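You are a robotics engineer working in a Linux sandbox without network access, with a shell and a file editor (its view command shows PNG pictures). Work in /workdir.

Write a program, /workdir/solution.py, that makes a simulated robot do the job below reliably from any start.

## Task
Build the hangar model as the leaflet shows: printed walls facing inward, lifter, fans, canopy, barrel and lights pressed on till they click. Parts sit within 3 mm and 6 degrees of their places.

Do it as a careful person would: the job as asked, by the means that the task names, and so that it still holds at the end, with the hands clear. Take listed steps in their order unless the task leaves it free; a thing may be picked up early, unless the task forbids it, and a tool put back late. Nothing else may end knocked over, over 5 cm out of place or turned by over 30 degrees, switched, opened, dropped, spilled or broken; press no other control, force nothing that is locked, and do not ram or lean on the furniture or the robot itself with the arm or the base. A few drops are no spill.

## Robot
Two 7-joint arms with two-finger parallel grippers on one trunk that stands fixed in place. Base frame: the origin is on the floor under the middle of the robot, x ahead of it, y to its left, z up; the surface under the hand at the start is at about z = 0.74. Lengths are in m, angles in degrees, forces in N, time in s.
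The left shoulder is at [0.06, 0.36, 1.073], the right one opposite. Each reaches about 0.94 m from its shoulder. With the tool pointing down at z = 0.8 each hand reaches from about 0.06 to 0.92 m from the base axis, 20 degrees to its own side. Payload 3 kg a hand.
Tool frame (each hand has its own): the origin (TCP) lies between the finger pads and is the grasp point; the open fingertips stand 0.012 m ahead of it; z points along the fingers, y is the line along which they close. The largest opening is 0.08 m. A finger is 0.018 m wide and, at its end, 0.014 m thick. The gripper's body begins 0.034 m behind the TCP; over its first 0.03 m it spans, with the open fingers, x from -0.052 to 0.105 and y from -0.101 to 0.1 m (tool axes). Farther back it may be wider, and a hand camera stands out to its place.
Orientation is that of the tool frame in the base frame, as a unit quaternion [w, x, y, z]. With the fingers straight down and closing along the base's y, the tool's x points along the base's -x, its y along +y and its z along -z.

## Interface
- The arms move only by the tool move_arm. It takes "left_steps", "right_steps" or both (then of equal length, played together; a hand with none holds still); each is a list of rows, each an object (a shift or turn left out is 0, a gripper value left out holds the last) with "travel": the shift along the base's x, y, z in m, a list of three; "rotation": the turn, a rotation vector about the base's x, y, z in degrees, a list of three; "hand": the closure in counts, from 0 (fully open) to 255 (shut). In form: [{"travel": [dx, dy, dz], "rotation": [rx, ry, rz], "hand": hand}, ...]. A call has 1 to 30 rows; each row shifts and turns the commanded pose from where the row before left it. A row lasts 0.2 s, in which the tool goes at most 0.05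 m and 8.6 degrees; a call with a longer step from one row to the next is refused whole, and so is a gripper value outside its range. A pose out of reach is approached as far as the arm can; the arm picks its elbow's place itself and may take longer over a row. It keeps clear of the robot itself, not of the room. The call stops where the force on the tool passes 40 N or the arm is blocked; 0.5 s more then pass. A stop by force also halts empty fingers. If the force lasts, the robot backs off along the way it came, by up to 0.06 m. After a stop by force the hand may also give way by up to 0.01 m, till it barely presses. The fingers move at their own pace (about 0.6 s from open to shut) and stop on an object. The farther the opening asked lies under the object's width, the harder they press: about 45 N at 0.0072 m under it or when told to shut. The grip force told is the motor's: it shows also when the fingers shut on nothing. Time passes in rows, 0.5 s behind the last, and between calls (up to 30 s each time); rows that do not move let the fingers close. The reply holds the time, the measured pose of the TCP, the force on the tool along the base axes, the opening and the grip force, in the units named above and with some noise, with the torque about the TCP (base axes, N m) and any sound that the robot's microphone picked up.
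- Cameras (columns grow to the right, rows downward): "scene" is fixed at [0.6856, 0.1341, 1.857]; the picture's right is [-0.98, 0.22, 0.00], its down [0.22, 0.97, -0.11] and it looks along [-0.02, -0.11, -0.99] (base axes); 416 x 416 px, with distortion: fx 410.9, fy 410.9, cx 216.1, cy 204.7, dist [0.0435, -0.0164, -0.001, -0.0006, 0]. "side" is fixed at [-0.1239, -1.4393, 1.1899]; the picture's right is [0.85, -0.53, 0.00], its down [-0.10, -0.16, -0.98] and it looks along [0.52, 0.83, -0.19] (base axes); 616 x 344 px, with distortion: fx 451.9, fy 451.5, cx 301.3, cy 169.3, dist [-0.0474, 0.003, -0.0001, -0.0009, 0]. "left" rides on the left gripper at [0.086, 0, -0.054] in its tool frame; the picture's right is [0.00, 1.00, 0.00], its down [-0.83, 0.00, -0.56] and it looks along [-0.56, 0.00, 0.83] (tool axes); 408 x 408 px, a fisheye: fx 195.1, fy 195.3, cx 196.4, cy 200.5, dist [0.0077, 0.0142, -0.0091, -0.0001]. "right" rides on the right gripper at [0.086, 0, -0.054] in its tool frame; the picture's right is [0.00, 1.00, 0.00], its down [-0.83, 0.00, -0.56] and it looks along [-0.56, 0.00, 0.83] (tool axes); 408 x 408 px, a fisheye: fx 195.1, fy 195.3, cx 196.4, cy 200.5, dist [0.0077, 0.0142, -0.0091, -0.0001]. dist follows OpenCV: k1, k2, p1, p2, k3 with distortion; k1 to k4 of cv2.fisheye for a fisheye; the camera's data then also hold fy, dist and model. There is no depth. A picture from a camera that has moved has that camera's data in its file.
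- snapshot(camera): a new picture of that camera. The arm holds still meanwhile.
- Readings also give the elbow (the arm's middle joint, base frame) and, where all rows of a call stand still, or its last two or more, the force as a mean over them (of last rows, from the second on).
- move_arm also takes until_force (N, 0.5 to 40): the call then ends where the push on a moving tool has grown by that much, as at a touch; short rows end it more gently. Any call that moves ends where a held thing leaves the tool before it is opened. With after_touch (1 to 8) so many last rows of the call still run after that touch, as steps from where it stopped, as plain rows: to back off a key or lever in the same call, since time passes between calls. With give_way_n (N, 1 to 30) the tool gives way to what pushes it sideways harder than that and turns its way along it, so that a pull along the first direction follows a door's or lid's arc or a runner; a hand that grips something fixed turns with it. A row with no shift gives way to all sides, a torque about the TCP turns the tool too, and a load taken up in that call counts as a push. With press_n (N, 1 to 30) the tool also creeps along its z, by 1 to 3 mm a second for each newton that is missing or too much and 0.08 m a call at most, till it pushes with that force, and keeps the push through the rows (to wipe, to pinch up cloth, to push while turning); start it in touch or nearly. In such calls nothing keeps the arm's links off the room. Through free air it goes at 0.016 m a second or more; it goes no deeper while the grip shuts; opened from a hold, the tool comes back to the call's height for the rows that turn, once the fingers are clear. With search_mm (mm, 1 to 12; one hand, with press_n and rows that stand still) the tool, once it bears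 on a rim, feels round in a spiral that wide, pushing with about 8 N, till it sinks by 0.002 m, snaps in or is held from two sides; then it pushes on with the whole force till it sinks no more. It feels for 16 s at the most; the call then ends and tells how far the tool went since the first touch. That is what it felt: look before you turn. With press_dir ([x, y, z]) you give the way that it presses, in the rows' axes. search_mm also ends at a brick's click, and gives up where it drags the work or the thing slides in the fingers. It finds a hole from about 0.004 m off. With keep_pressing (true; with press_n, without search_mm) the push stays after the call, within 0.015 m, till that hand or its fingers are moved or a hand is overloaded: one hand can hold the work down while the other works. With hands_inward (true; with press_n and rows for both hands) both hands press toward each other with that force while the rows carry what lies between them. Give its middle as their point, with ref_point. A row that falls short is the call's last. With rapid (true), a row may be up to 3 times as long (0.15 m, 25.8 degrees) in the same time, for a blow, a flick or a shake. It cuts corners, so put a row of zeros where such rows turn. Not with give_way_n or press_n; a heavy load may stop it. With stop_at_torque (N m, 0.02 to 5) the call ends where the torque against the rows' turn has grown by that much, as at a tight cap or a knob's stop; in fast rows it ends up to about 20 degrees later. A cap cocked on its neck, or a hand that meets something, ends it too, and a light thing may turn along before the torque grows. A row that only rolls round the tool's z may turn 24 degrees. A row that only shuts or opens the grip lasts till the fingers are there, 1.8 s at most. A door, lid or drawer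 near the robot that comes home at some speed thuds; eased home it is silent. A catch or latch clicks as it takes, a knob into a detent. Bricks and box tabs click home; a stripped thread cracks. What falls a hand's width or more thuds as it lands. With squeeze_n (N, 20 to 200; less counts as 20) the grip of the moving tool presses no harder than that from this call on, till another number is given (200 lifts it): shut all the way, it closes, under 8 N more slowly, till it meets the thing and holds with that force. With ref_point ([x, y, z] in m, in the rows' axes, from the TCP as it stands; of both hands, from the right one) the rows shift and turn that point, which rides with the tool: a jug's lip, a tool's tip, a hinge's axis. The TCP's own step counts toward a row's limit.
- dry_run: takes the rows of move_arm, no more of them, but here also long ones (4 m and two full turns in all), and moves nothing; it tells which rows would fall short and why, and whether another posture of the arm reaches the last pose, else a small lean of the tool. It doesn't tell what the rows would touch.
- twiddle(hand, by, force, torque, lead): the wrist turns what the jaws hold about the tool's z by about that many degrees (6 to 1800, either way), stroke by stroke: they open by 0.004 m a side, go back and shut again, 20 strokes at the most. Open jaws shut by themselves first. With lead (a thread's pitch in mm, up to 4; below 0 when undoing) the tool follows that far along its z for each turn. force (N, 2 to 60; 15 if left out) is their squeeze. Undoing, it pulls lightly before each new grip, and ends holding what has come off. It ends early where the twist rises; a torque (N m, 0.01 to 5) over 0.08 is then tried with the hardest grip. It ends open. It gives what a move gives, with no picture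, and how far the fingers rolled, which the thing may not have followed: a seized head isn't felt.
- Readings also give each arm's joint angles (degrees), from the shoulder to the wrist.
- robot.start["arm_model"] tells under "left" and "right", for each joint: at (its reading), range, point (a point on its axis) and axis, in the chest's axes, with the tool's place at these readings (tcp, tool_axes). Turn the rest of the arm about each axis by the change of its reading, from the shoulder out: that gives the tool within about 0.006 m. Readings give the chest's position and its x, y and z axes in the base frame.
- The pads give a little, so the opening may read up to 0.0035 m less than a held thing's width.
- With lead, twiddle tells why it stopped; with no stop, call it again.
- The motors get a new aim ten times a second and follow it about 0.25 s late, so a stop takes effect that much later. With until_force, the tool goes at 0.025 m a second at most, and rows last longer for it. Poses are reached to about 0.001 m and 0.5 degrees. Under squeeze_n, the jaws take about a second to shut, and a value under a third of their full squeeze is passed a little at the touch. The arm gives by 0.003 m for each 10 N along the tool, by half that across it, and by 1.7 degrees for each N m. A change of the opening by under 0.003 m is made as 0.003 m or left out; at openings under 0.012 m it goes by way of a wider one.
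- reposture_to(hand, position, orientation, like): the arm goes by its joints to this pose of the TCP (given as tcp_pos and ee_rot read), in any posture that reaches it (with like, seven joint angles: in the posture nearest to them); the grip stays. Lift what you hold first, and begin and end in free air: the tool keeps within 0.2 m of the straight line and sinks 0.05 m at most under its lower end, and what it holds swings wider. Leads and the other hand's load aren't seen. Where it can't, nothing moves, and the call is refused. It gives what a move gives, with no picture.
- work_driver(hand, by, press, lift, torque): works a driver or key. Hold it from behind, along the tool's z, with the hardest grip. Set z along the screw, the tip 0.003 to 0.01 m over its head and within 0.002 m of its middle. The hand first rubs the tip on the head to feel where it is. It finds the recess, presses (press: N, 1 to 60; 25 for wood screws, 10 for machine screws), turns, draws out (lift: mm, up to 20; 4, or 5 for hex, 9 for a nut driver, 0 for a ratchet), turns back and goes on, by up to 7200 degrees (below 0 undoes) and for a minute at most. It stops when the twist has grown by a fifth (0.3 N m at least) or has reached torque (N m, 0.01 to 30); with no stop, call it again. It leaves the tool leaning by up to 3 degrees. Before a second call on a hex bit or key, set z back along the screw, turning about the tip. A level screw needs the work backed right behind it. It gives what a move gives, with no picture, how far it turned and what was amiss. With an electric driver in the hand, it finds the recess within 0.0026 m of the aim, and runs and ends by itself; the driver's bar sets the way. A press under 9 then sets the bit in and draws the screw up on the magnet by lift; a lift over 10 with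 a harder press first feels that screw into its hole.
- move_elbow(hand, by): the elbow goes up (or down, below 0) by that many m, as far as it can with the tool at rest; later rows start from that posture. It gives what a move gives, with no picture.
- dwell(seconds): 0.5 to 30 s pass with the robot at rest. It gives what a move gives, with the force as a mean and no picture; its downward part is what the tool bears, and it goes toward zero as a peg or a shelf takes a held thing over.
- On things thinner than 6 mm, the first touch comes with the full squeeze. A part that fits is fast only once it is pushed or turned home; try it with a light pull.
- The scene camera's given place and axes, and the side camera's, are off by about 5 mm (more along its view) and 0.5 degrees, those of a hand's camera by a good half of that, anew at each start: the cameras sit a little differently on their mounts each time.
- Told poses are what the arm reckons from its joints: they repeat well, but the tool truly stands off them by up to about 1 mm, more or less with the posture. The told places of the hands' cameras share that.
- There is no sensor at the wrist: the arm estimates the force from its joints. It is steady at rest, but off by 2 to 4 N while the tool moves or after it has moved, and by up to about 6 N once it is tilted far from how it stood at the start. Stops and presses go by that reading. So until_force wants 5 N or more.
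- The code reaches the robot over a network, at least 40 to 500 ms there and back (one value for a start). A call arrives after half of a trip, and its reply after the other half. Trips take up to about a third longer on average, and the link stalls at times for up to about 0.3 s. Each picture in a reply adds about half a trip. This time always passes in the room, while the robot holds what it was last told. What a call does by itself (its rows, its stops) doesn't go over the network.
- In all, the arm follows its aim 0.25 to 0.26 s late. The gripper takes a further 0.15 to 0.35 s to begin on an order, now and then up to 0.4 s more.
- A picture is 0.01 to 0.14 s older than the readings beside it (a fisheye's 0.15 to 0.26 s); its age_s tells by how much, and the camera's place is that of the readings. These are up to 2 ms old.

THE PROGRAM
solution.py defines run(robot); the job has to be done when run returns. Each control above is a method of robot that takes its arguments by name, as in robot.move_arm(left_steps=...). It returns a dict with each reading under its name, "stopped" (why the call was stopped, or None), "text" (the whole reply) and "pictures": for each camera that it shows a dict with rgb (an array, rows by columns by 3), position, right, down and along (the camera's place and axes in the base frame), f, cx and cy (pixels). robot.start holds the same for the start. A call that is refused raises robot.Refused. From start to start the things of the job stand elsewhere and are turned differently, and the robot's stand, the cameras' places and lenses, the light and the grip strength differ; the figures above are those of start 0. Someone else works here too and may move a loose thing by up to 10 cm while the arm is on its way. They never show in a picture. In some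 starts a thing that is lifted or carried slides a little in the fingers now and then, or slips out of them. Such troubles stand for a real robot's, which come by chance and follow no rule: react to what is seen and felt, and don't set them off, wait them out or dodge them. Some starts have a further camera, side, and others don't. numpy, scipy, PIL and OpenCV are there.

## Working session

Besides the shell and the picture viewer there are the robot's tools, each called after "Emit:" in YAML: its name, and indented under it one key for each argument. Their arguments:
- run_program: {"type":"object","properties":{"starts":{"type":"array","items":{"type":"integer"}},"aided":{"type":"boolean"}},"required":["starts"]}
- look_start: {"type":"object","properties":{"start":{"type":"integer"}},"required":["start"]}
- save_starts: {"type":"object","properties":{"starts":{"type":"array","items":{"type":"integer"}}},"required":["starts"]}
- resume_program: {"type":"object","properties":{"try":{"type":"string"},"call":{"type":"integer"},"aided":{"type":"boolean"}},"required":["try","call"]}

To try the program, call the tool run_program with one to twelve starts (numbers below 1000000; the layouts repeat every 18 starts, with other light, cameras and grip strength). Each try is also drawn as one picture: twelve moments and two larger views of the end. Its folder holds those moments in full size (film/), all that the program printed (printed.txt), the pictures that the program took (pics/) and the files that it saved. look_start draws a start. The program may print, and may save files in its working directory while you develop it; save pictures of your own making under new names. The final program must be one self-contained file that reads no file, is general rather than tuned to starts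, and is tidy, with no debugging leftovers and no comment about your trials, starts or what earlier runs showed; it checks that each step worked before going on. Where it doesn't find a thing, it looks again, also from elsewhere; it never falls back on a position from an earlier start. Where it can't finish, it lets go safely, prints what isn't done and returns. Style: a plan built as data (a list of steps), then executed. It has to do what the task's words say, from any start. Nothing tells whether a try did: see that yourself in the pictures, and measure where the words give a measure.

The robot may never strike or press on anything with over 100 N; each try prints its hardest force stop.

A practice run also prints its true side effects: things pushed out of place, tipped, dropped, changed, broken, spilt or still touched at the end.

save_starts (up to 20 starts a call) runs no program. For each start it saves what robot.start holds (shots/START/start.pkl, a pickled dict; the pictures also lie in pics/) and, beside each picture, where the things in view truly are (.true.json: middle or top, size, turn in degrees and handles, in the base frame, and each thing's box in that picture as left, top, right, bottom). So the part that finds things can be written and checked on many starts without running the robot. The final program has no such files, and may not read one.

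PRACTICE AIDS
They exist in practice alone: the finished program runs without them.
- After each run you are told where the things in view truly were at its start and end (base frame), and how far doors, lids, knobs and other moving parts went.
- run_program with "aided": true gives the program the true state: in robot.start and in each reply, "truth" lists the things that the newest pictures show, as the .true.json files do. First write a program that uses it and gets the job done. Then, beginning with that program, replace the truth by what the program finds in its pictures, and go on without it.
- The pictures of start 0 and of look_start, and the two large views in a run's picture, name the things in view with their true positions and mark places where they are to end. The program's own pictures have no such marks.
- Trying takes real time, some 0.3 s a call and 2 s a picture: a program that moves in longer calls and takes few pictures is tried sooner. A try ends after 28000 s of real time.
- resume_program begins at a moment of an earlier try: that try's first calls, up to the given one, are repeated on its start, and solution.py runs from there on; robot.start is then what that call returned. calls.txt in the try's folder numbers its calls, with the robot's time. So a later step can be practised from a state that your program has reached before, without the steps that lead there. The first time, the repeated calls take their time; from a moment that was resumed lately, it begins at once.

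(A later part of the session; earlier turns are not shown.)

View /workdir/v/s0.png

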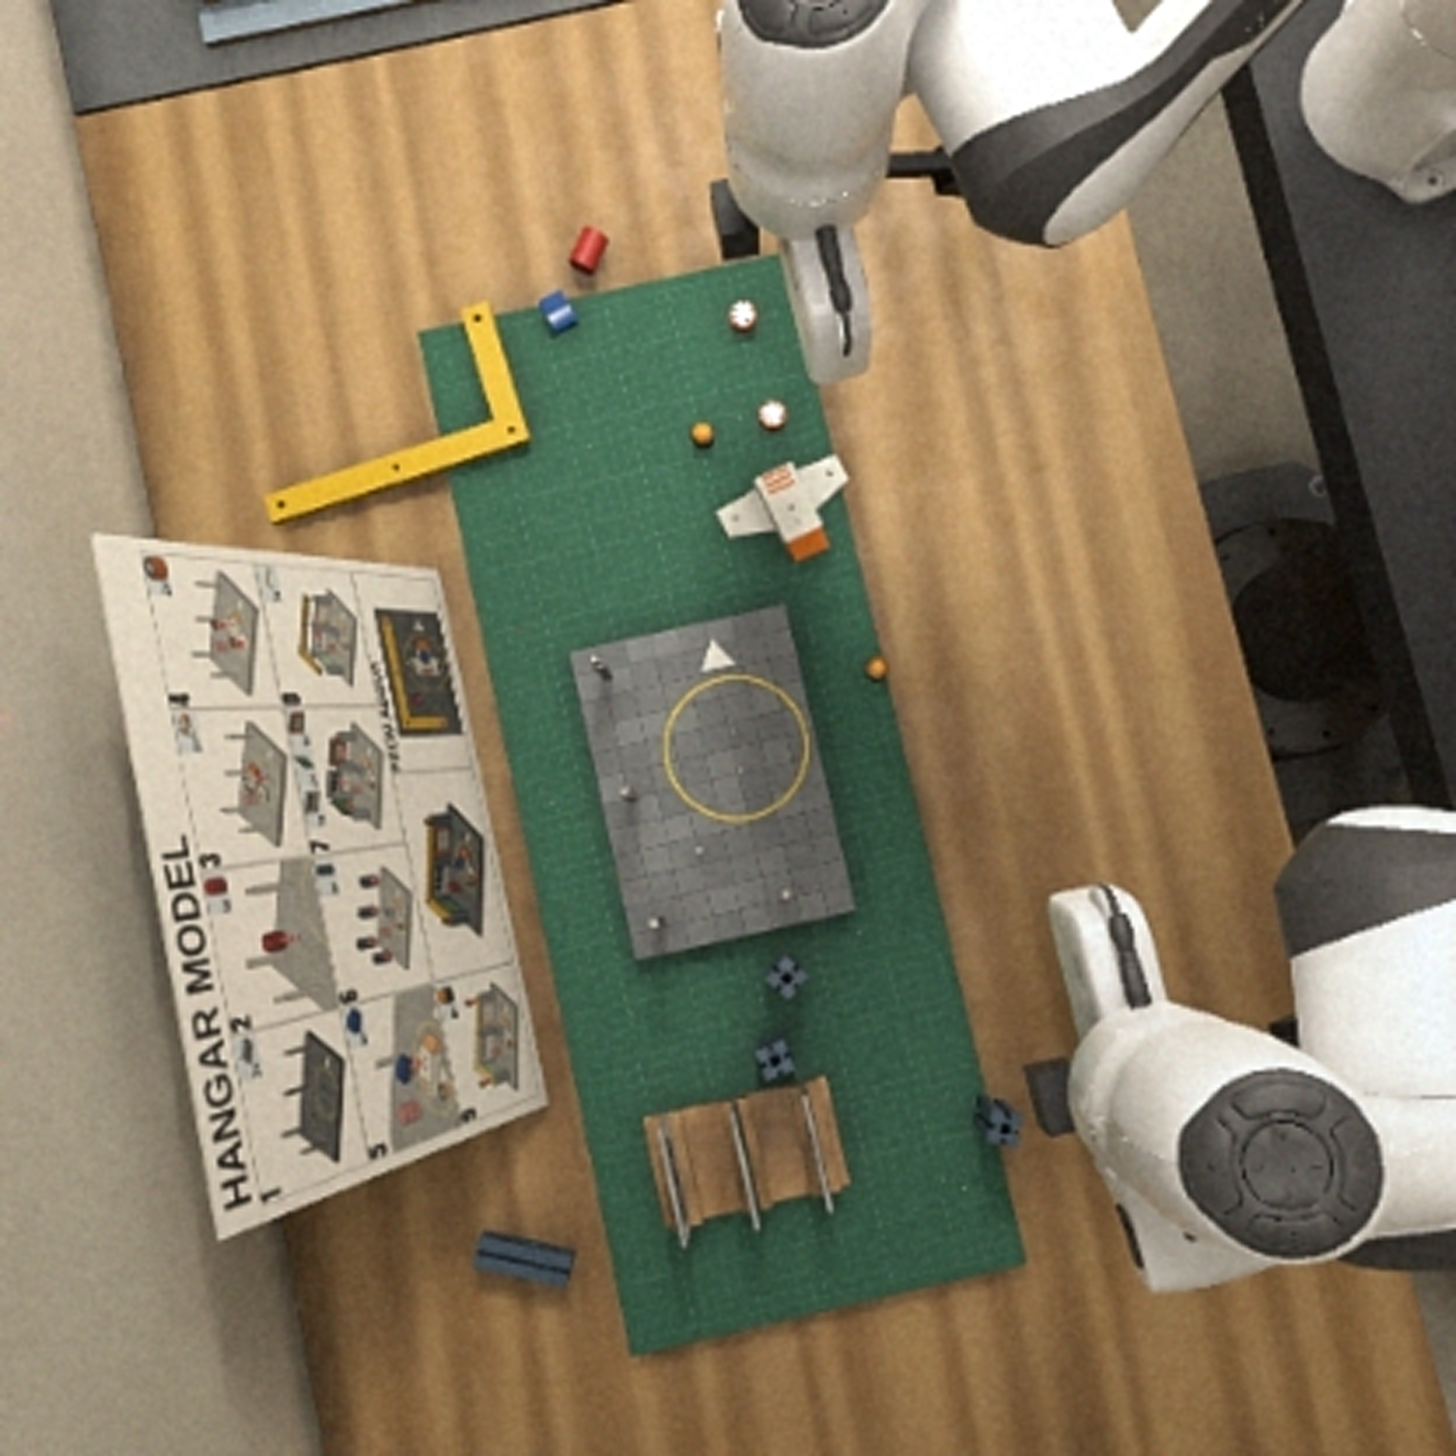

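View /workdir/v/sc0.png

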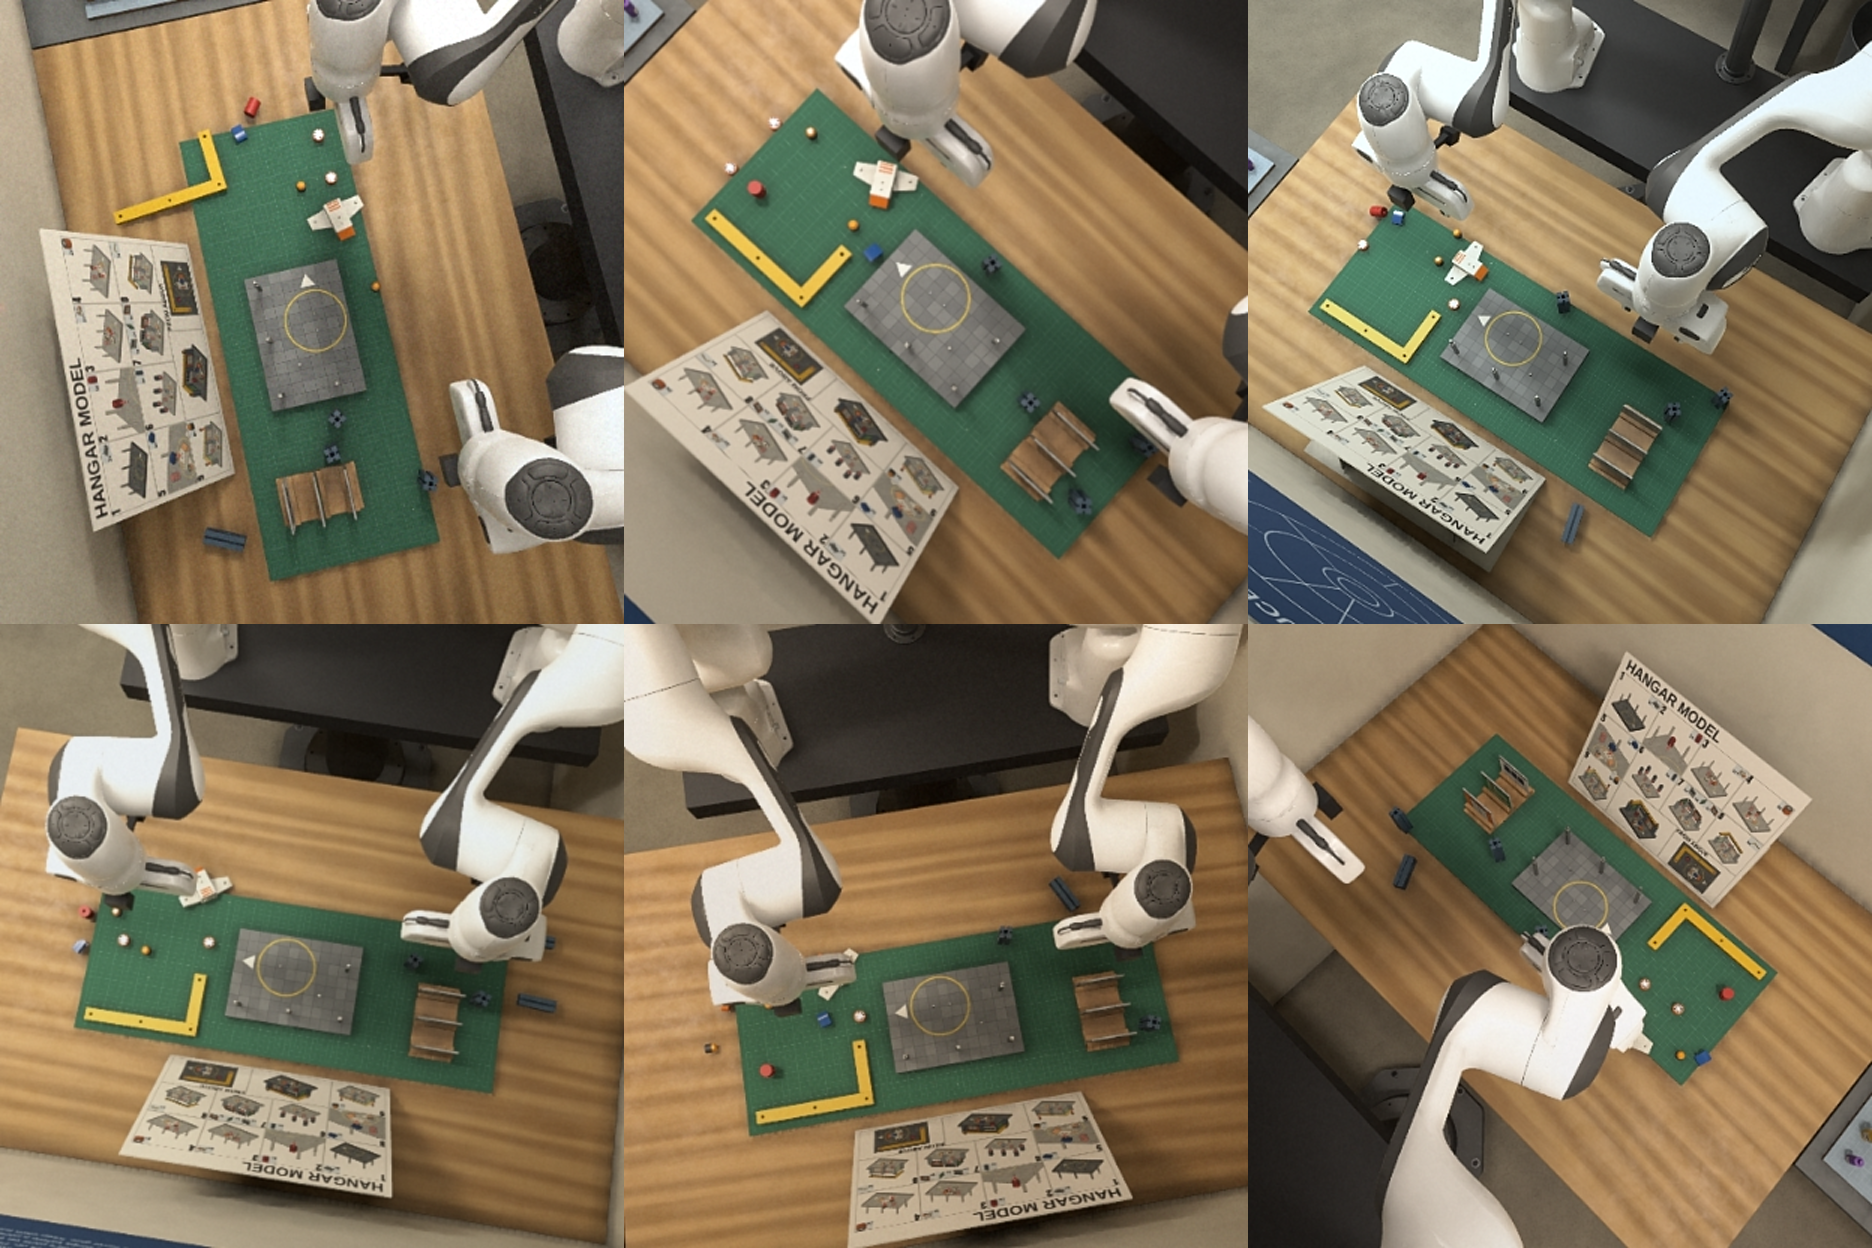

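View /workdir/v/sc1.png

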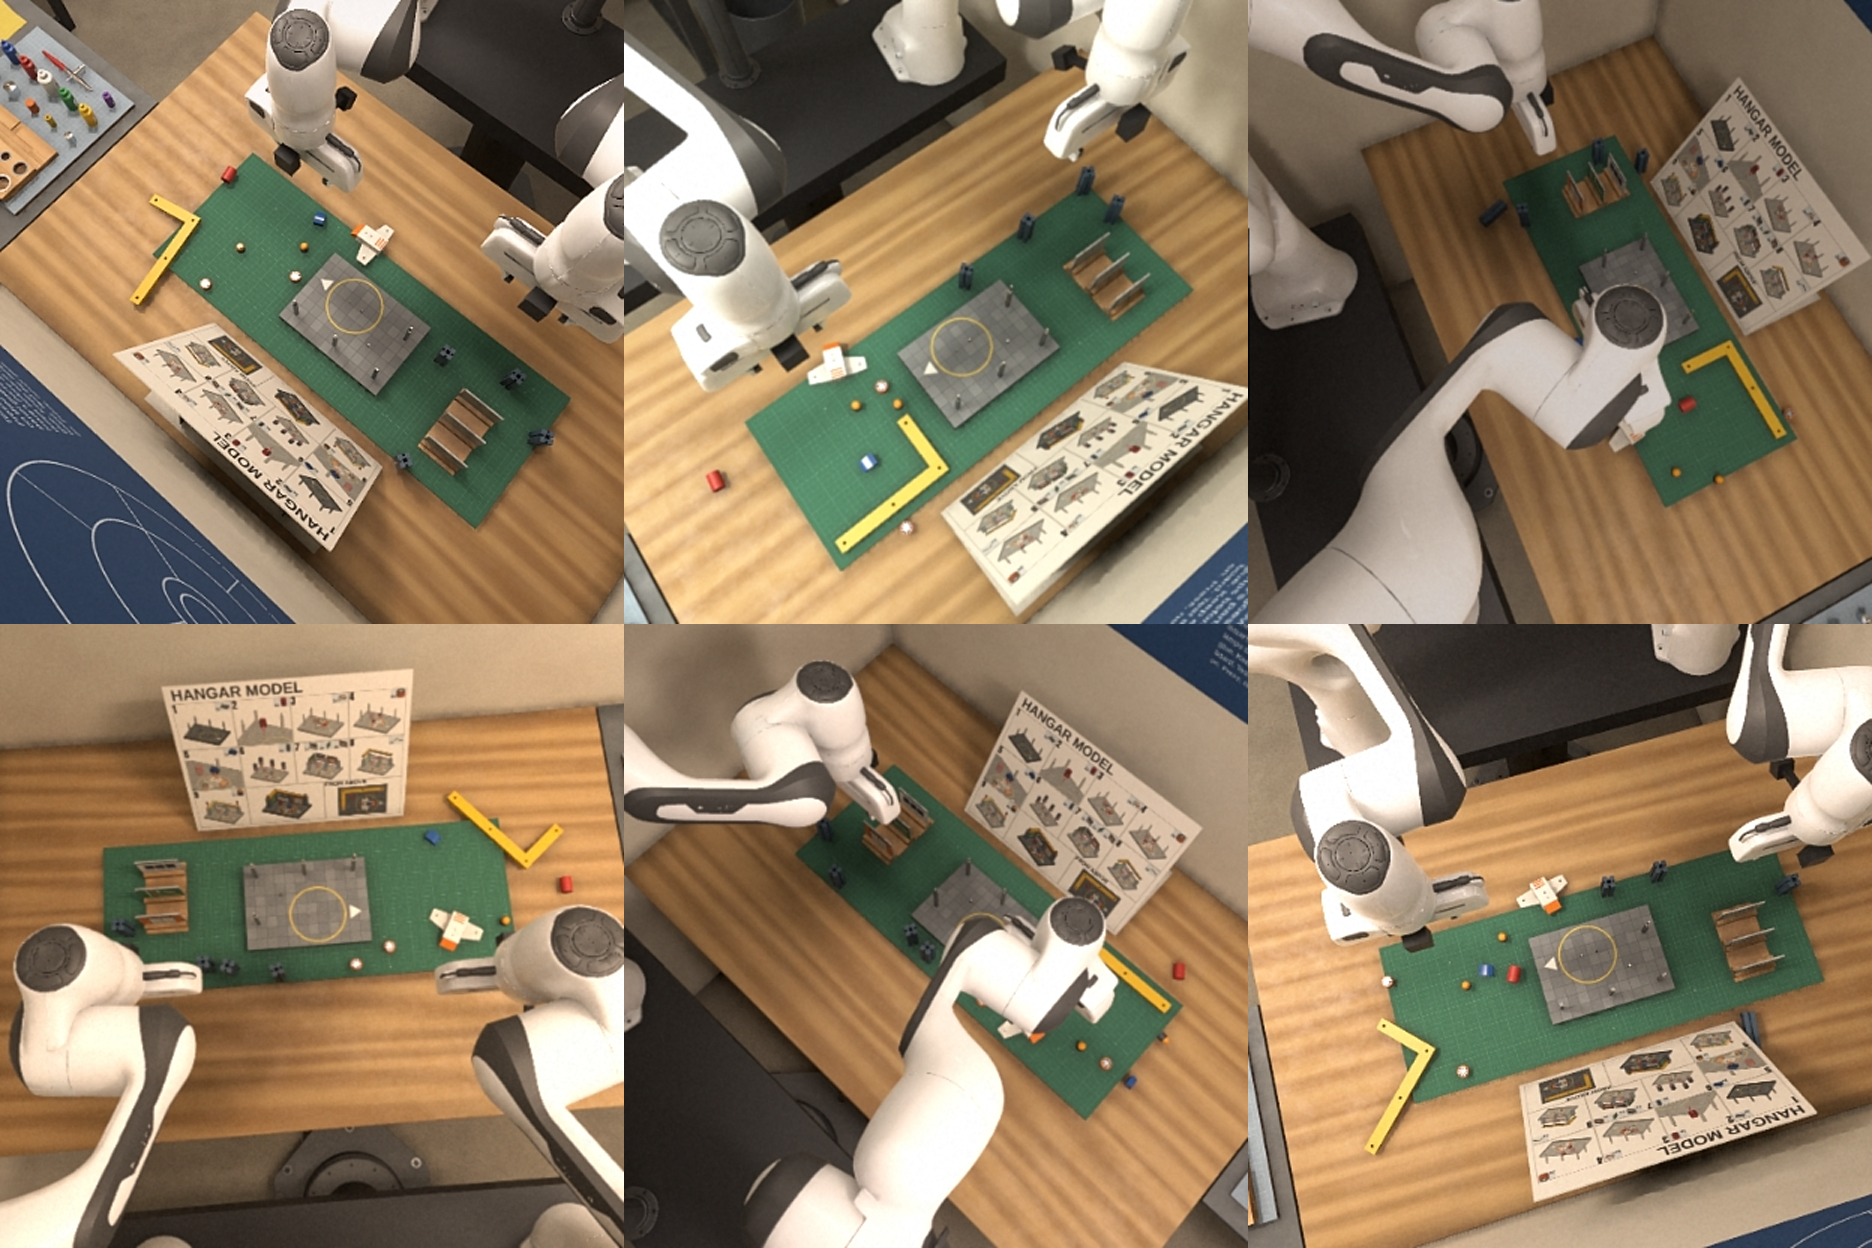

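View /workdir/v/sc2.png

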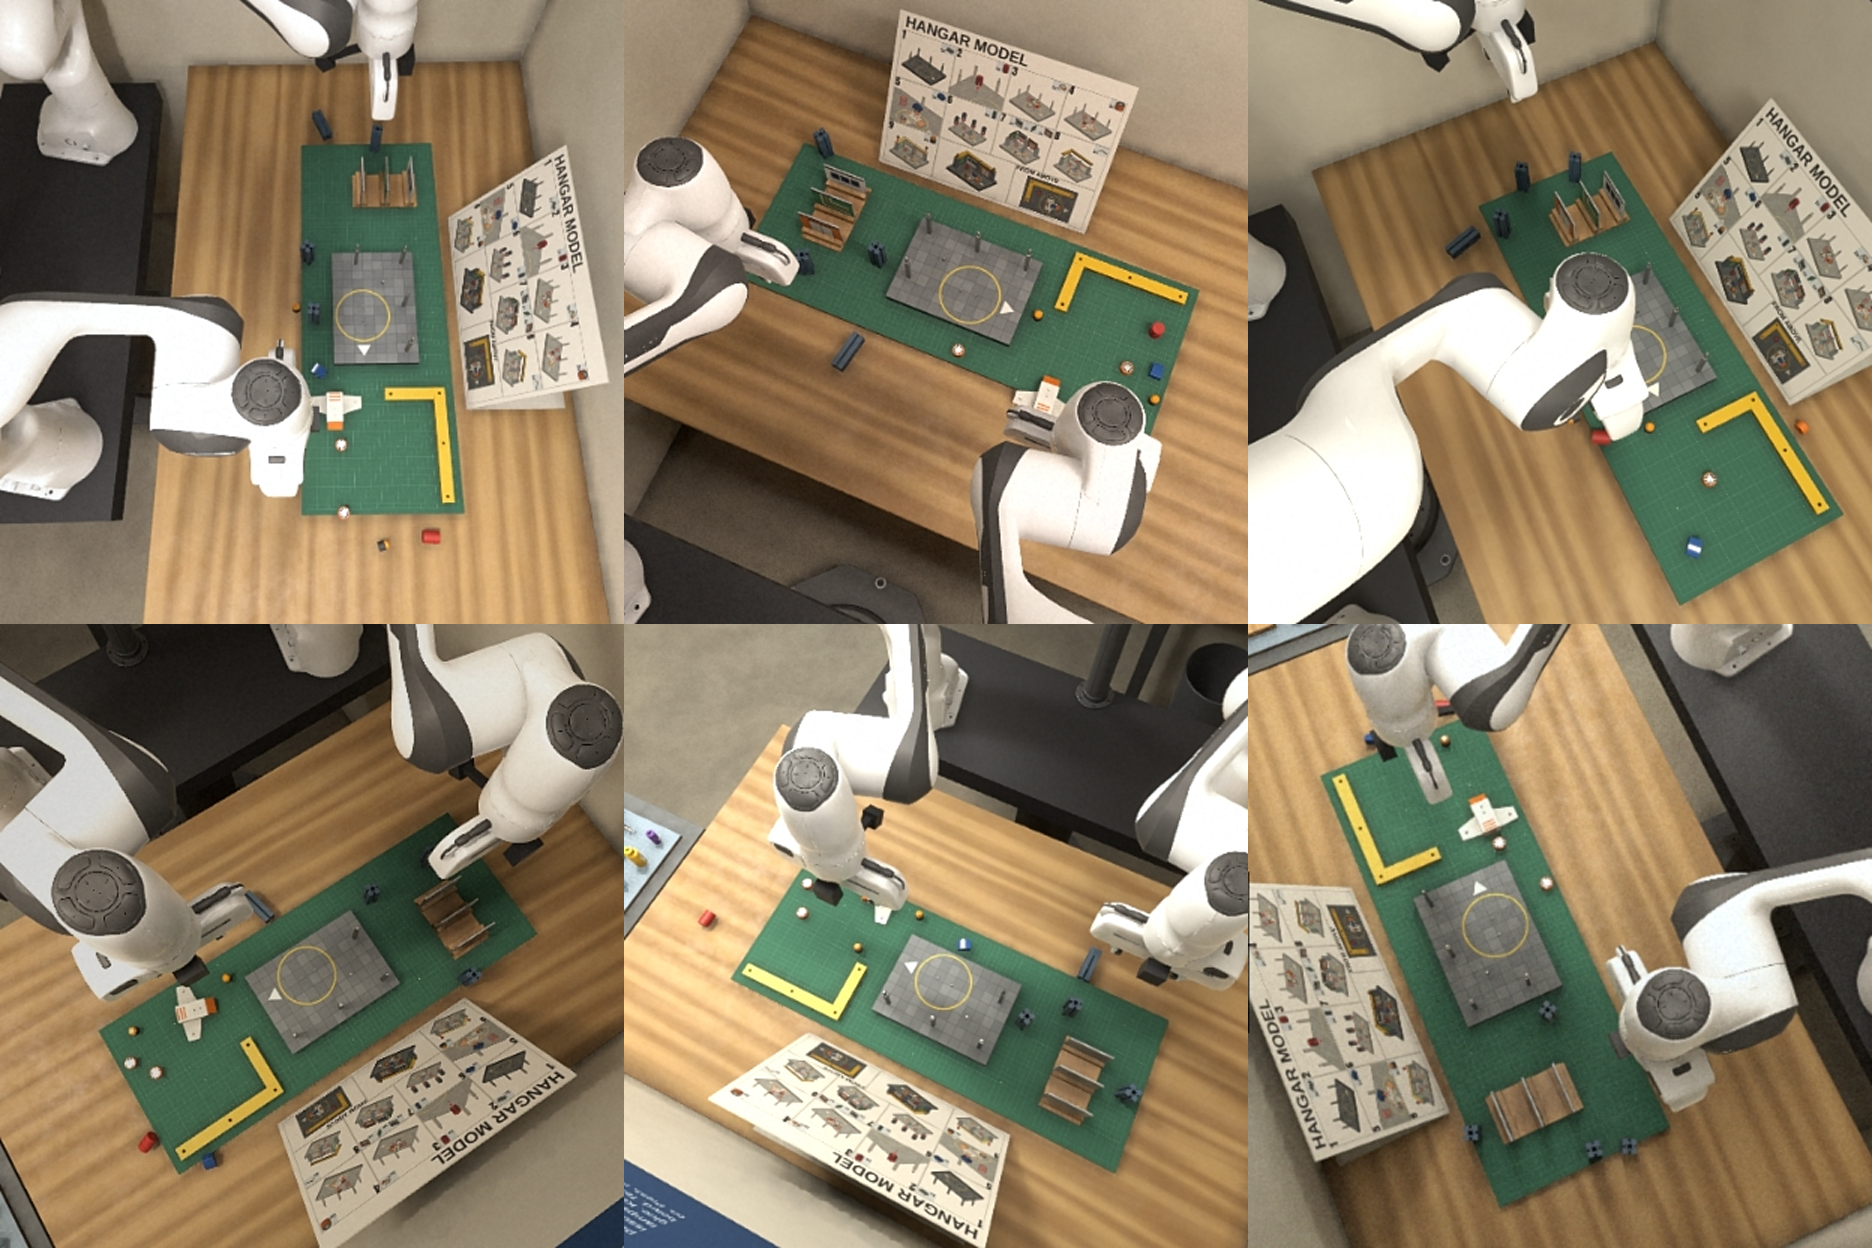

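```bash
cd /workdir; cat > tt.py <<'E'
import json,glob,sys
def truth(s):
    out={}
    for f in glob.glob(f'shots/{s}/pics/*.true.json'):
        for t in json.load(open(f))['things']:
            key=(t['name'],tuple(t.get('centre',t.get('top'))))
            out[key]=t
    return list(out.values())
if __name__=='__main__':
    import collections
    by=collections.defaultdict(list)
    for s in range(18):
        for t in truth(s): by[t['name']].append((s,t))
    for n,l in by.items():
        print('==',n,len(l),set(tuple(t['size']) for s,t in l), set(k for s,t in l for k in t))
        if 'wall panel' in n and 'door' not in n: 
            print([t['yaw'] for s,t in l]); continue
        print(' | '.join(f"{s}:{t['centre'][0]:.3f},{t['centre'][1]:.3f},{t['centre'][2]:.3f} y{t['yaw']:.0f}"+(f" T{t['tilt']}" if t['tilt'] else '') for s,t in l))
E
python3 tt.py
```

```text
== grooved pillar 72 {(0.022, 0.022, 0.07)} {'tilt', 'yaw', 'centre', 'foot_top_z', 'size', 'box', 'name'}
0:0.690,0.213,0.785 y-145 | 0:0.924,0.374,0.751 y65 T90 | 0:0.564,0.348,0.785 y-24 | 0:0.711,0.267,0.785 y-171 | 1:0.662,0.105,0.785 y86 | 1:0.543,-0.079,0.785 y163 | 1:0.592,0.280,0.785 y-16 | 1:0.722,0.264,0.785 y-52 | 2:0.527,0.341,0.785 y-109 | 2:0.869,0.227,0.751 y104 T90 | 2:0.601,0.276,0.785 y35 | 2:0.529,-0.014,0.785 y-136 | 3:0.560,0.408,0.751 y155 T90 | 3:0.681,0.423,0.751 y-94 T90 | 3:0.644,0.176,0.785 y149 | 3:0.695,0.309,0.785 y69 | 4:0.737,0.311,0.785 y-24 | 4:0.527,0.303,0.785 y144 | 4:0.532,0.081,0.785 y76 | 4:0.465,0.214,0.751 y116 T90 | 5:0.546,0.313,0.751 y25 T90 | 5:0.639,0.001,0.785 y54 | 5:0.706,0.194,0.785 y-117 | 5:0.616,0.386,0.785 y98 | 6:0.616,0.352,0.785 y88 | 6:0.670,0.450,0.785 y-156 | 6:0.661,0.231,0.785 y-84 | 6:0.859,0.288,0.785 y146 | 7:0.523,0.389,0.785 y-32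 | 7:0.542,0.075,0.785 y38 | 7:0.605,0.389,0.785 y34 | 7:0.532,0.230,0.785 y14 | 8:0.825,0.300,0.775 y-3 | 8:0.518,0.287,0.785 y163 | 8:0.742,0.363,0.785 y-8 | 8:0.461,0.341,0.751 y160 T90 | 9:0.603,0.256,0.785 y-88 | 9:0.686,0.409,0.785 y-93 | 9:0.579,0.123,0.785 y-161 | 9:0.593,0.212,0.785 y-24 | 10:0.588,0.287,0.785 y-63 | 10:0.544,-0.007,0.785 y-31 | 10:0.530,0.191,0.785 y-84 | 10:0.540,-0.056,0.785 y-85 | 11:0.862,0.193,0.751 y169 T90 | 11:0.527,0.115,0.785 y-6 | 11:0.621,0.343,0.785 y178 | 11:0.528,0.013,0.785 y-99 | 12:0.528,0.022,0.785 y-38 | 12:0.682,0.299,0.785 y76 | 12:0.540,-0.112,0.785 y171 | 12:0.562,0.362,0.751 y19 T90 | 13:0.561,0.150,0.751 y-100 T90 | 13:0.739,0.171,0.785 y-98 | 13:0.907,0.359,0.785 y150 | 13:0.675,0.285,0.785 y30 | 14:0.715,0.283,0.785 y-36 | 14:0.613,0.309,0.785 y141 | 14:0.454,0.245,0.751 y32 T90 | 14:0.534,0.228,0.785 y-44 | 15:0.577,0.261,0.785 y159 | 15:0.807,0.189,0.785 y102 | 15:0.472,-0.067,0.751 y13 T90 | 15:0.577,0.126,0.785 y77 | 16:0.684,0.376,0.785 y162 | 16:0.582,0.230,0.785 y-168 | 16:0.643,0.160,0.785 y158 | 16:0.478,0.233,0.751 y-92 T90 | 17:0.590,0.407,0.785 y-115 | 17:0.641,0.388,0.785 y-101 | 17:0.619,0.164,0.785 y-150 | 17:0.803,0.288,0.785 y-20
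== door wall panel 18 {(0.081, 0.003, 0.068)} {'tilt', 'yaw', 'centre', 'foot_top_z', 'size', 'box', 'name'}
0:0.696,0.335,0.790 y-90 | 1:0.646,0.185,0.790 y-90 | 2:0.646,0.235,0.790 y-90 | 3:0.696,0.235,0.790 y-90 | 4:0.646,0.235,0.790 y-90 | 5:0.746,0.285,0.790 y-90 | 6:0.696,0.335,0.790 y-90 | 7:0.646,0.285,0.790 y-90 | 8:0.646,0.285,0.790 y-90 | 9:0.696,0.335,0.790 y-90 | 10:0.646,0.185,0.790 y-90 | 11:0.646,0.235,0.790 y-90 | 12:0.646,0.185,0.790 y-90 | 13:0.746,0.285,0.790 y-90 | 14:0.646,0.185,0.790 y-90 | 15:0.646,0.235,0.790 y-90 | 16:0.646,0.285,0.790 y-90 | 17:0.646,0.285,0.790 y-90
== pipe wall panel 18 {(0.081, 0.003, 0.068)} {'tilt', 'yaw', 'centre', 'foot_top_z', 'size', 'box', 'name'}
[-90.0, -90.0, -90.0, -90.0, -90.0, -90.0, -90.0, -90.0, -90.0, -90.0, -90.0, -90.0, -90.0, -90.0, -90.0, -90.0, -90.0, -90.0]
== window wall panel 18 {(0.081, 0.003, 0.068)} {'tilt', 'yaw', 'centre', 'foot_top_z', 'size', 'box', 'name'}
[-90.0, -90.0, -90.0, -90.0, -90.0, -90.0, -90.0, -90.0, -90.0, -90.0, -90.0, -90.0, -90.0, -90.0, -90.0, -90.0, -90.0, -90.0]
== corner rail 18 {(0.212, 0.117, 0.01)} {'tilt', 'yaw', 'centre', 'foot_top_z', 'size', 'box', 'name'}
0:0.903,-0.280,0.751 y5 T5 | 1:0.735,-0.365,0.755 y-90 | 2:0.736,-0.315,0.755 y-90 | 3:0.786,-0.315,0.755 y-90 | 4:0.736,-0.315,0.755 y-90 | 5:0.836,-0.265,0.755 y-90 | 6:0.860,-0.354,0.751 y9 T7 | 7:0.736,-0.265,0.755 y-90 | 8:0.735,-0.265,0.755 y-90 | 9:0.867,-0.352,0.751 y41 T6 | 10:0.736,-0.365,0.755 y-90 | 11:0.761,-0.493,0.750 y-45 T6 | 12:0.735,-0.365,0.755 y-90 | 13:0.836,-0.265,0.755 y-90 | 14:0.736,-0.365,0.755 y-90 | 15:0.736,-0.315,0.755 y-90 | 16:0.736,-0.265,0.755 y-90 | 17:0.736,-0.265,0.755 y-90
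== warning light 36 {(0.017, 0.017, 0.02)} {'tilt', 'yaw', 'centre', 'foot_top_z', 'size', 'box', 'name'}
0:0.570,0.004,0.760 y-9 | 0:0.661,-0.205,0.760 y-77 | 1:0.641,-0.288,0.760 y-86 | 1:0.576,-0.441,0.760 y-121 | 2:0.585,-0.281,0.760 y62 | 2:0.515,-0.285,0.760 y-93 | 3:0.698,-0.331,0.760 y4 | 3:0.633,-0.401,0.760 y-21 | 4:0.643,-0.492,0.748 y-178 T90 | 4:0.583,-0.374,0.760 y-91 | 5:0.640,-0.088,0.760 y-137 | 5:0.653,-0.350,0.760 y-90 | 6:0.658,-0.115,0.760 y-19 | 6:0.741,-0.211,0.760 y-168 | 7:0.653,-0.162,0.760 y177 | 7:0.611,-0.221,0.760 y158 | 8:0.561,-0.341,0.760 y21 | 8:0.629,-0.387,0.760 y-135 | 9:0.601,-0.334,0.760 y-60 | 9:0.648,-0.321,0.760 y17 | 10:0.735,-0.501,0.748 y-7 T90 | 10:0.611,-0.395,0.760 y171 | 11:0.561,-0.206,0.760 y-70 | 11:0.631,-0.296,0.760 y-95 | 12:0.502,-0.086,0.750 y41 | 12:0.662,-0.541,0.748 y-73 T90 | 13:0.751,-0.137,0.760 y-44 | 13:0.684,-0.375,0.760 y107 | 14:0.601,-0.234,0.760 y32 | 14:0.493,-0.161,0.748 y93 T90 | 15:0.551,-0.383,0.760 y152 | 15:0.561,-0.189,0.760 y-162 | 16:0.650,-0.194,0.760 y158 | 16:0.534,-0.116,0.760 y108 | 17:0.638,-0.358,0.760 y147 | 17:0.587,-0.356,0.760 y-146
== lifter hull 18 {(0.071, 0.104, 0.026)} {'tilt', 'yaw', 'centre', 'foot_top_z', 'size', 'box', 'name'}
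0:0.606,-0.128,0.763 y103 | 1:0.561,-0.297,0.763 y29 | 2:0.559,-0.220,0.763 y89 | 3:0.550,-0.250,0.760 y-143 T15 | 4:0.535,-0.252,0.763 y-132 | 5:0.626,-0.247,0.763 y17 | 6:0.559,-0.028,0.762 y-87 T10 | 7:0.520,-0.205,0.763 y159 | 8:0.519,-0.221,0.763 y98 | 9:0.635,-0.219,0.763 y151 | 10:0.573,-0.292,0.763 y-100 | 11:0.506,-0.104,0.762 y14 T13 | 12:0.578,-0.302,0.763 y-90 | 13:0.619,-0.202,0.763 y3 | 14:0.505,-0.030,0.762 y31 T10 | 15:0.581,-0.267,0.763 y73 | 16:0.534,-0.207,0.763 y-80 | 17:0.578,-0.202,0.763 y-90
== cockpit canopy 18 {(0.026, 0.02, 0.014)} {'tilt', 'yaw', 'centre', 'foot_top_z', 'size', 'box', 'name'}
0:0.750,-0.328,0.757 y108 | 1:0.652,-0.235,0.757 y172 | 2:0.552,-0.410,0.757 y20 | 3:0.708,-0.460,0.750 y153 T90 | 4:0.627,-0.277,0.757 y-163 | 5:0.679,-0.385,0.757 y162 | 6:0.590,-0.132,0.757 y-157 | 7:0.703,-0.260,0.757 y-90 | 8:0.506,-0.026,0.754 y131 T30 | 9:0.830,-0.202,0.757 y-131 | 10:0.625,-0.507,0.753 y-90 T90 | 11:0.614,-0.252,0.757 y72 | 12:0.549,-0.223,0.757 y-36 | 13:0.736,-0.364,0.757 y1 | 14:0.572,-0.428,0.757 y-135 | 15:0.824,-0.383,0.753 y-17 T31 | 16:0.551,-0.007,0.757 y-65 | 17:0.702,-0.417,0.750 y-22 T90
== fuel barrel 18 {(0.022, 0.022, 0.03)} {'tilt', 'yaw', 'centre', 'foot_top_z', 'size', 'box', 'name'}
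0:0.717,-0.374,0.751 y-37 T90 | 1:0.703,-0.440,0.765 y-90 | 2:0.562,-0.453,0.756 y-132 T111 | 3:0.643,-0.460,0.755 y-112 T180 | 4:0.703,-0.390,0.765 y-90 | 5:0.803,-0.340,0.765 y-90 | 6:0.638,-0.337,0.761 y102 T90 | 7:0.571,-0.476,0.751 y-96 T90 | 8:0.645,-0.237,0.761 y35 T90 | 9:0.713,-0.452,0.751 y-93 T90 | 10:0.862,-0.440,0.751 y-54 T90 | 11:0.636,-0.204,0.761 y63 T90 | 12:0.748,-0.528,0.751 y-94 T90 | 13:0.803,-0.340,0.765 y-90 | 14:0.521,-0.213,0.761 y-22 T90 | 15:0.735,-0.456,0.755 y-120 T68 | 16:0.728,-0.501,0.751 y-92 T90 | 17:0.564,-0.422,0.751 y-115 T90
== lift fan 36 {(0.021, 0.021, 0.013)} {'tilt', 'yaw', 'centre', 'foot_top_z', 'size', 'box', 'name'}
0:0.609,-0.292,0.756 y30 | 0:0.604,-0.209,0.756 y130 | 1:0.604,-0.500,0.747 y-67 T1 | 1:0.706,-0.502,0.746 y170 | 2:0.644,-0.201,0.756 y-34 | 2:0.641,-0.432,0.756 y101 | 3:0.664,-0.215,0.756 y-105 | 3:0.685,-0.377,0.756 y94 | 4:0.569,-0.456,0.750 y-13 T85 | 4:0.633,-0.211,0.756 y84 | 5:0.718,-0.290,0.756 y-90 | 5:0.710,-0.211,0.756 y-75 | 6:0.841,-0.212,0.756 y167 | 6:0.716,-0.088,0.756 y0 | 7:0.610,-0.166,0.756 y155 | 7:0.825,-0.269,0.746 y115 | 8:0.824,-0.341,0.746 y97 | 8:0.592,-0.140,0.756 y-7 | 9:0.586,-0.026,0.756 y-41 | 9:0.615,-0.093,0.756 y-2 | 10:0.548,-0.196,0.756 y44 | 10:0.618,-0.450,0.756 y-90 | 11:0.782,-0.340,0.756 y-77 | 11:0.583,-0.435,0.756 y60 | 12:0.589,-0.366,0.756 y77 | 12:0.591,-0.486,0.756 y131 | 13:0.636,-0.030,0.756 y-14 | 13:0.720,-0.314,0.756 y22 | 14:0.834,-0.344,0.750 y112 T85 | 14:0.647,-0.351,0.756 y65 | 15:0.639,-0.385,0.756 y-96 | 15:0.599,-0.415,0.756 y-123 | 16:0.634,-0.332,0.756 y35 | 16:0.573,-0.356,0.756 y50 | 17:0.575,-0.142,0.756 y82 | 17:0.530,-0.043,0.756 y153
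== slotted wall holder 13 {(0.08, 0.14, 0.02)} {'tilt', 'yaw', 'centre', 'foot_top_z', 'size', 'box', 'name'}
0:0.748,0.335,0.760 y-90 | 1:0.698,0.185,0.760 y-90 | 2:0.698,0.235,0.760 y-90 | 3:0.748,0.235,0.760 y-90 | 4:0.698,0.235,0.760 y-90 | 7:0.698,0.285,0.760 y-90 | 8:0.698,0.285,0.760 y-90 | 9:0.748,0.335,0.760 y-90 | 11:0.698,0.235,0.760 y-90 | 12:0.698,0.185,0.760 y-90 | 13:0.798,0.285,0.760 y-90 | 15:0.698,0.235,0.760 y-90 | 16:0.698,0.285,0.760 y-90
== hangar base 5 {(0.24, 0.17, 0.105)} {'tilt', 'yaw', 'centre', 'foot_top_z', 'size', 'box', 'name'}
5:0.763,0.010,0.802 y-90 | 6:0.713,0.060,0.802 y-90 | 10:0.663,-0.090,0.802 y-90 | 14:0.663,-0.090,0.802 y-90 | 17:0.663,0.010,0.802 y-90
```

Emit:
look_start:
  start: 9

```text
clock: 0.0
left_tcp_pos: [0.5315, 0.3077, 1.0414]
left_ee_rot: [0.001, 0.0, 1.0, 0.0]
left_ft_force: [0.0, 0.0, 0.0]
left_moment: [0.0, 0.0, 0.0]
left_opening: 0.08
left_gripper_force: 0.0
left_joint angles: [1.5, -10.5, 4.7, 135.2, 1.0, 55.2, 5.6]
left_elbow: [0.0829, 0.353, 1.399]
right_tcp_pos: [0.499, -0.2052, 1.0839]
right_ee_rot: [0.0, -0.001, 1.0, 0.0]
right_ft_force: [0.0, 0.0, 0.0]
right_moment: [0.0, 0.0, 0.0]
right_opening: 0.08
right_gripper_force: 0.0
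right_joint angles: [10.7, -14.8, 8.2, 132.8, 2.4, 61.9, 17.5]
right_elbow: [0.056, -0.349, 1.3991]
chest position: [0.0001, -0.0001, 1.0728]
chest axes: [[1.0, 0.0004, 0.0], [-0.0004, 1.0, 0.0], [0.0, 0.0, 1.0]]
pictures: runs/002_start9/pics/000_scene.png, runs/002_start9/pics/000_right.png, runs/002_start9/pics/000_left.png, runs/002_start9/pics/000_side.png
```

View /workdir/runs/002_start9/pics/000_scene.png

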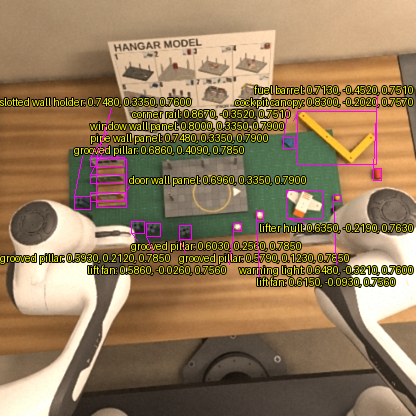

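```bash
cd /workdir; cat > cam.py <<'E'
import numpy as np, cv2, json, pickle
class Cam:
    def __init__(s,p):
        s.p=np.array(p['position'],float)
        R=np.array([p['right'],p['down'],p['along']],float)
        u,_,v=np.linalg.svd(R); s.R=u@v
        s.fx=p['f']; s.fy=p.get('fy',p['f']); s.cx=p['cx']; s.cy=p['cy']
        s.d=np.array(p.get('dist',[0]*5),float); s.fish=p.get('model')=='fisheye'
        s.K=np.array([[s.fx,0,s.cx],[0,s.fy,s.cy],[0,0,1]])
        s.rgb=p.get('rgb')
    def proj(s,P):
        P=np.asarray(P,float); q=(P-s.p)@s.R.T
        x,y,z=q[...,0],q[...,1],q[...,2]
        if s.fish:
            r=np.hypot(x,y)+1e-12; t=np.arctan2(r,z); t2=t*t; k=s.d
            td=t*(1+t2*(k[0]+t2*(k[1]+t2*(k[2]+t2*k[3]))))
            a,b=x*td/r,y*td/r
        else:
            x=x/z;y=y/z;r2=x*x+y*y;k1,k2,p1,p2,k3=s.d
            g=1+r2*(k1+r2*(k2+r2*k3))
            a=x*g+2*p1*x*y+p2*(r2+2*x*x); b=y*g+p1*(r2+2*y*y)+2*p2*x*y
        return np.stack([a*s.fx+s.cx,b*s.fy+s.cy],-1)
    def ray(s,uv):
        uv=np.asarray(uv,float); sh=uv.shape[:-1]; u=uv.reshape(-1,2)
        if s.fish:
            a=(u[:,0]-s.cx)/s.fx;b=(u[:,1]-s.cy)/s.fy;td=np.hypot(a,b)+1e-12;t=td.copy();k=s.d
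            for _ in range(8):
                t2=t*t;t=td/(1+t2*(k[0]+t2*(k[1]+t2*(k[2]+t2*k[3]))))
            q=np.stack([a/td*np.sin(t),b/td*np.sin(t),np.cos(t)],-1)
        else:
            n=cv2.undistortPoints(u.reshape(-1,1,2),s.K,s.d).reshape(-1,2)
            q=np.c_[n,np.ones(len(n))]; q/=np.linalg.norm(q,axis=1)[:,None]
        return (q@s.R).reshape(sh+(3,))
    def onz(s,uv,z):
        r=s.ray(uv); return s.p+r*((z-s.p[2])/r[...,2])[...,None]
def load(path):
    path=path.replace('.png','')
    d=json.load(open(path+'.json')); d['rgb']=cv2.imread(path+'.png')[:,:,::-1].copy(); return Cam(d)
def tri(obs):
    A=np.zeros((3,3));b=np.zeros(3)
    for c,uv in obs:
        r=c.ray(uv);M=np.eye(3)-np.outer(r,r);A+=M;b+=M@c.p
    return np.linalg.solve(A,b)
E
python3 -c "
from cam import *
np.set_printoptions(precision=4,suppress=True)
c=load('shots/0/pics/000_scene')
f=lambda u,v:((u+.5)/3.5-.5,(v+.5)/3.5-.5)
for p in [(437,568),(548,1106)]: print(c.onz(f(*p),.745))
for z in (.98,1.0,1.02,1.04): print(c.onz(f(219,1238),z),c.onz(f(94,534),z))
print('mat',[c.onz(f(*p),.75) for p in [(418,332),(780,255),(1025,1262),(632,1355)]])
print('base',[c.onz(f(*p),.76) for p in [(570,652),(783,605),(854,909),(637,959)]])
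"
```

```text
[ 0.8777 -0.1554  0.745 ]
[0.8777 0.2673 0.745 ]
[1.039  0.2693 0.98  ] [ 1.0377 -0.1609  0.98  ]
[1.0309 0.2662 1.    ] [ 1.0296 -0.1542  1.    ]
[1.0228 0.2631 1.02  ] [ 1.0216 -0.1474  1.02  ]
[1.0148 0.26   1.04  ] [ 1.0136 -0.1407  1.04  ]
mat [array([ 0.8531, -0.3435,  0.75  ]), array([ 0.5589, -0.3424,  0.75  ]), array([0.5556, 0.4546, 0.75  ]), array([0.8527, 0.4543, 0.75  ])]
base [array([ 0.7886, -0.0646,  0.76  ]), array([ 0.6204, -0.0642,  0.76  ]), array([0.6202, 0.175 , 0.76  ]), array([0.788 , 0.1751, 0.76  ])]
```

```bash
cd /workdir; cat > xlib.py <<'E'
import numpy as np, time, pickle
from scipy.spatial.transform import Rotation as Rot
np.set_printoptions(precision=4,suppress=True,linewidth=160)
DOWN=Rot.from_quat([0,1,0,0])
def ori(yaw=0,pitch=0,roll=0):
    return Rot.from_euler('z',yaw,degrees=True)*Rot.from_euler('y',-pitch,degrees=True)*Rot.from_euler('x',roll,degrees=True)*DOWN
CAMP=np.array([0.086,0,-0.054]); CAMA=np.array([-0.56,0,0.828])
class X:
    def __init__(s,robot):
        s.r=robot; s.last=robot.start
    def pose(s,h):
        q=s.last[h+'_ee_rot']; return np.array(s.last[h+'_tcp_pos']),Rot.from_quat([q[1],q[2],q[3],q[0]])
    def go(s,h,p=None,R=None,hand=None,step=0.045,rstep=8,**kw):
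        p0,R0=s.pose(h); p=p0 if p is None else np.array(p,float); R=R0 if R is None else R
        d=p-p0; rv=(R*R0.inv()).as_rotvec(degrees=True)
        n=int(max(1,np.ceil(np.linalg.norm(d)/step),np.ceil(np.linalg.norm(rv)/rstep)))
        rows=[dict(travel=list(d/n),rotation=list(rv/n)) for _ in range(n)]
        if hand is not None: rows[0]['hand']=hand
        t=time.time()
        s.last=s.r.move_arm(**{h+'_steps':rows},**kw)
        p1,R1=s.pose(h)
        print('go',h,p,'err',(p1-p)*1000,round(np.degrees((R1*R.inv()).magnitude()),2),'F',s.last[h+'_ft_force'],'stop',s.last['stopped'],'t',s.last['clock'],list(s.last['pictures']),round(time.time()-t,1))
        return s.last
    def look(s,h,target,dist,yaw=0,pitch=0,roll=0):
        R=ori(yaw,pitch,roll); p=np.array(target)-R.apply(CAMP+CAMA*dist)
        s.go(h,p,R); t=time.time(); o=s.r.snapshot(camera=h); print('snap',round(time.time()-t,1)); return o
E
cat xlib.py > solution.py; cat >> solution.py <<'E'
def run(robot):
    x=X(robot)
    print([m for m in dir(robot) if not m.startswith('_')])
    o=x.go('left',[0.45,0.4,1.05])
    print(o['text']); print(list(o))
    x.go('right',[0.6,-0.1,1.05])
    for v,pitch,d in ((0.225,24,0.135),(0.135,15,0.135),(0.05,0,0.15)):
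        ys=[0.065,-0.04,-0.14,-0.245]
        if v==0.135: ys=ys[::-1]
        if v==0.05: ys=[0.065,-0.06,-0.21]
        for y in ys:
            o=x.look('right',[0.835+0.527*v,y,0.745+0.85*v],d,0,pitch)
    print(o['text']); print(list(o))
    x.go('right',[0.6,-0.2,1.05],ori())
E
```

```text
(no output)
```

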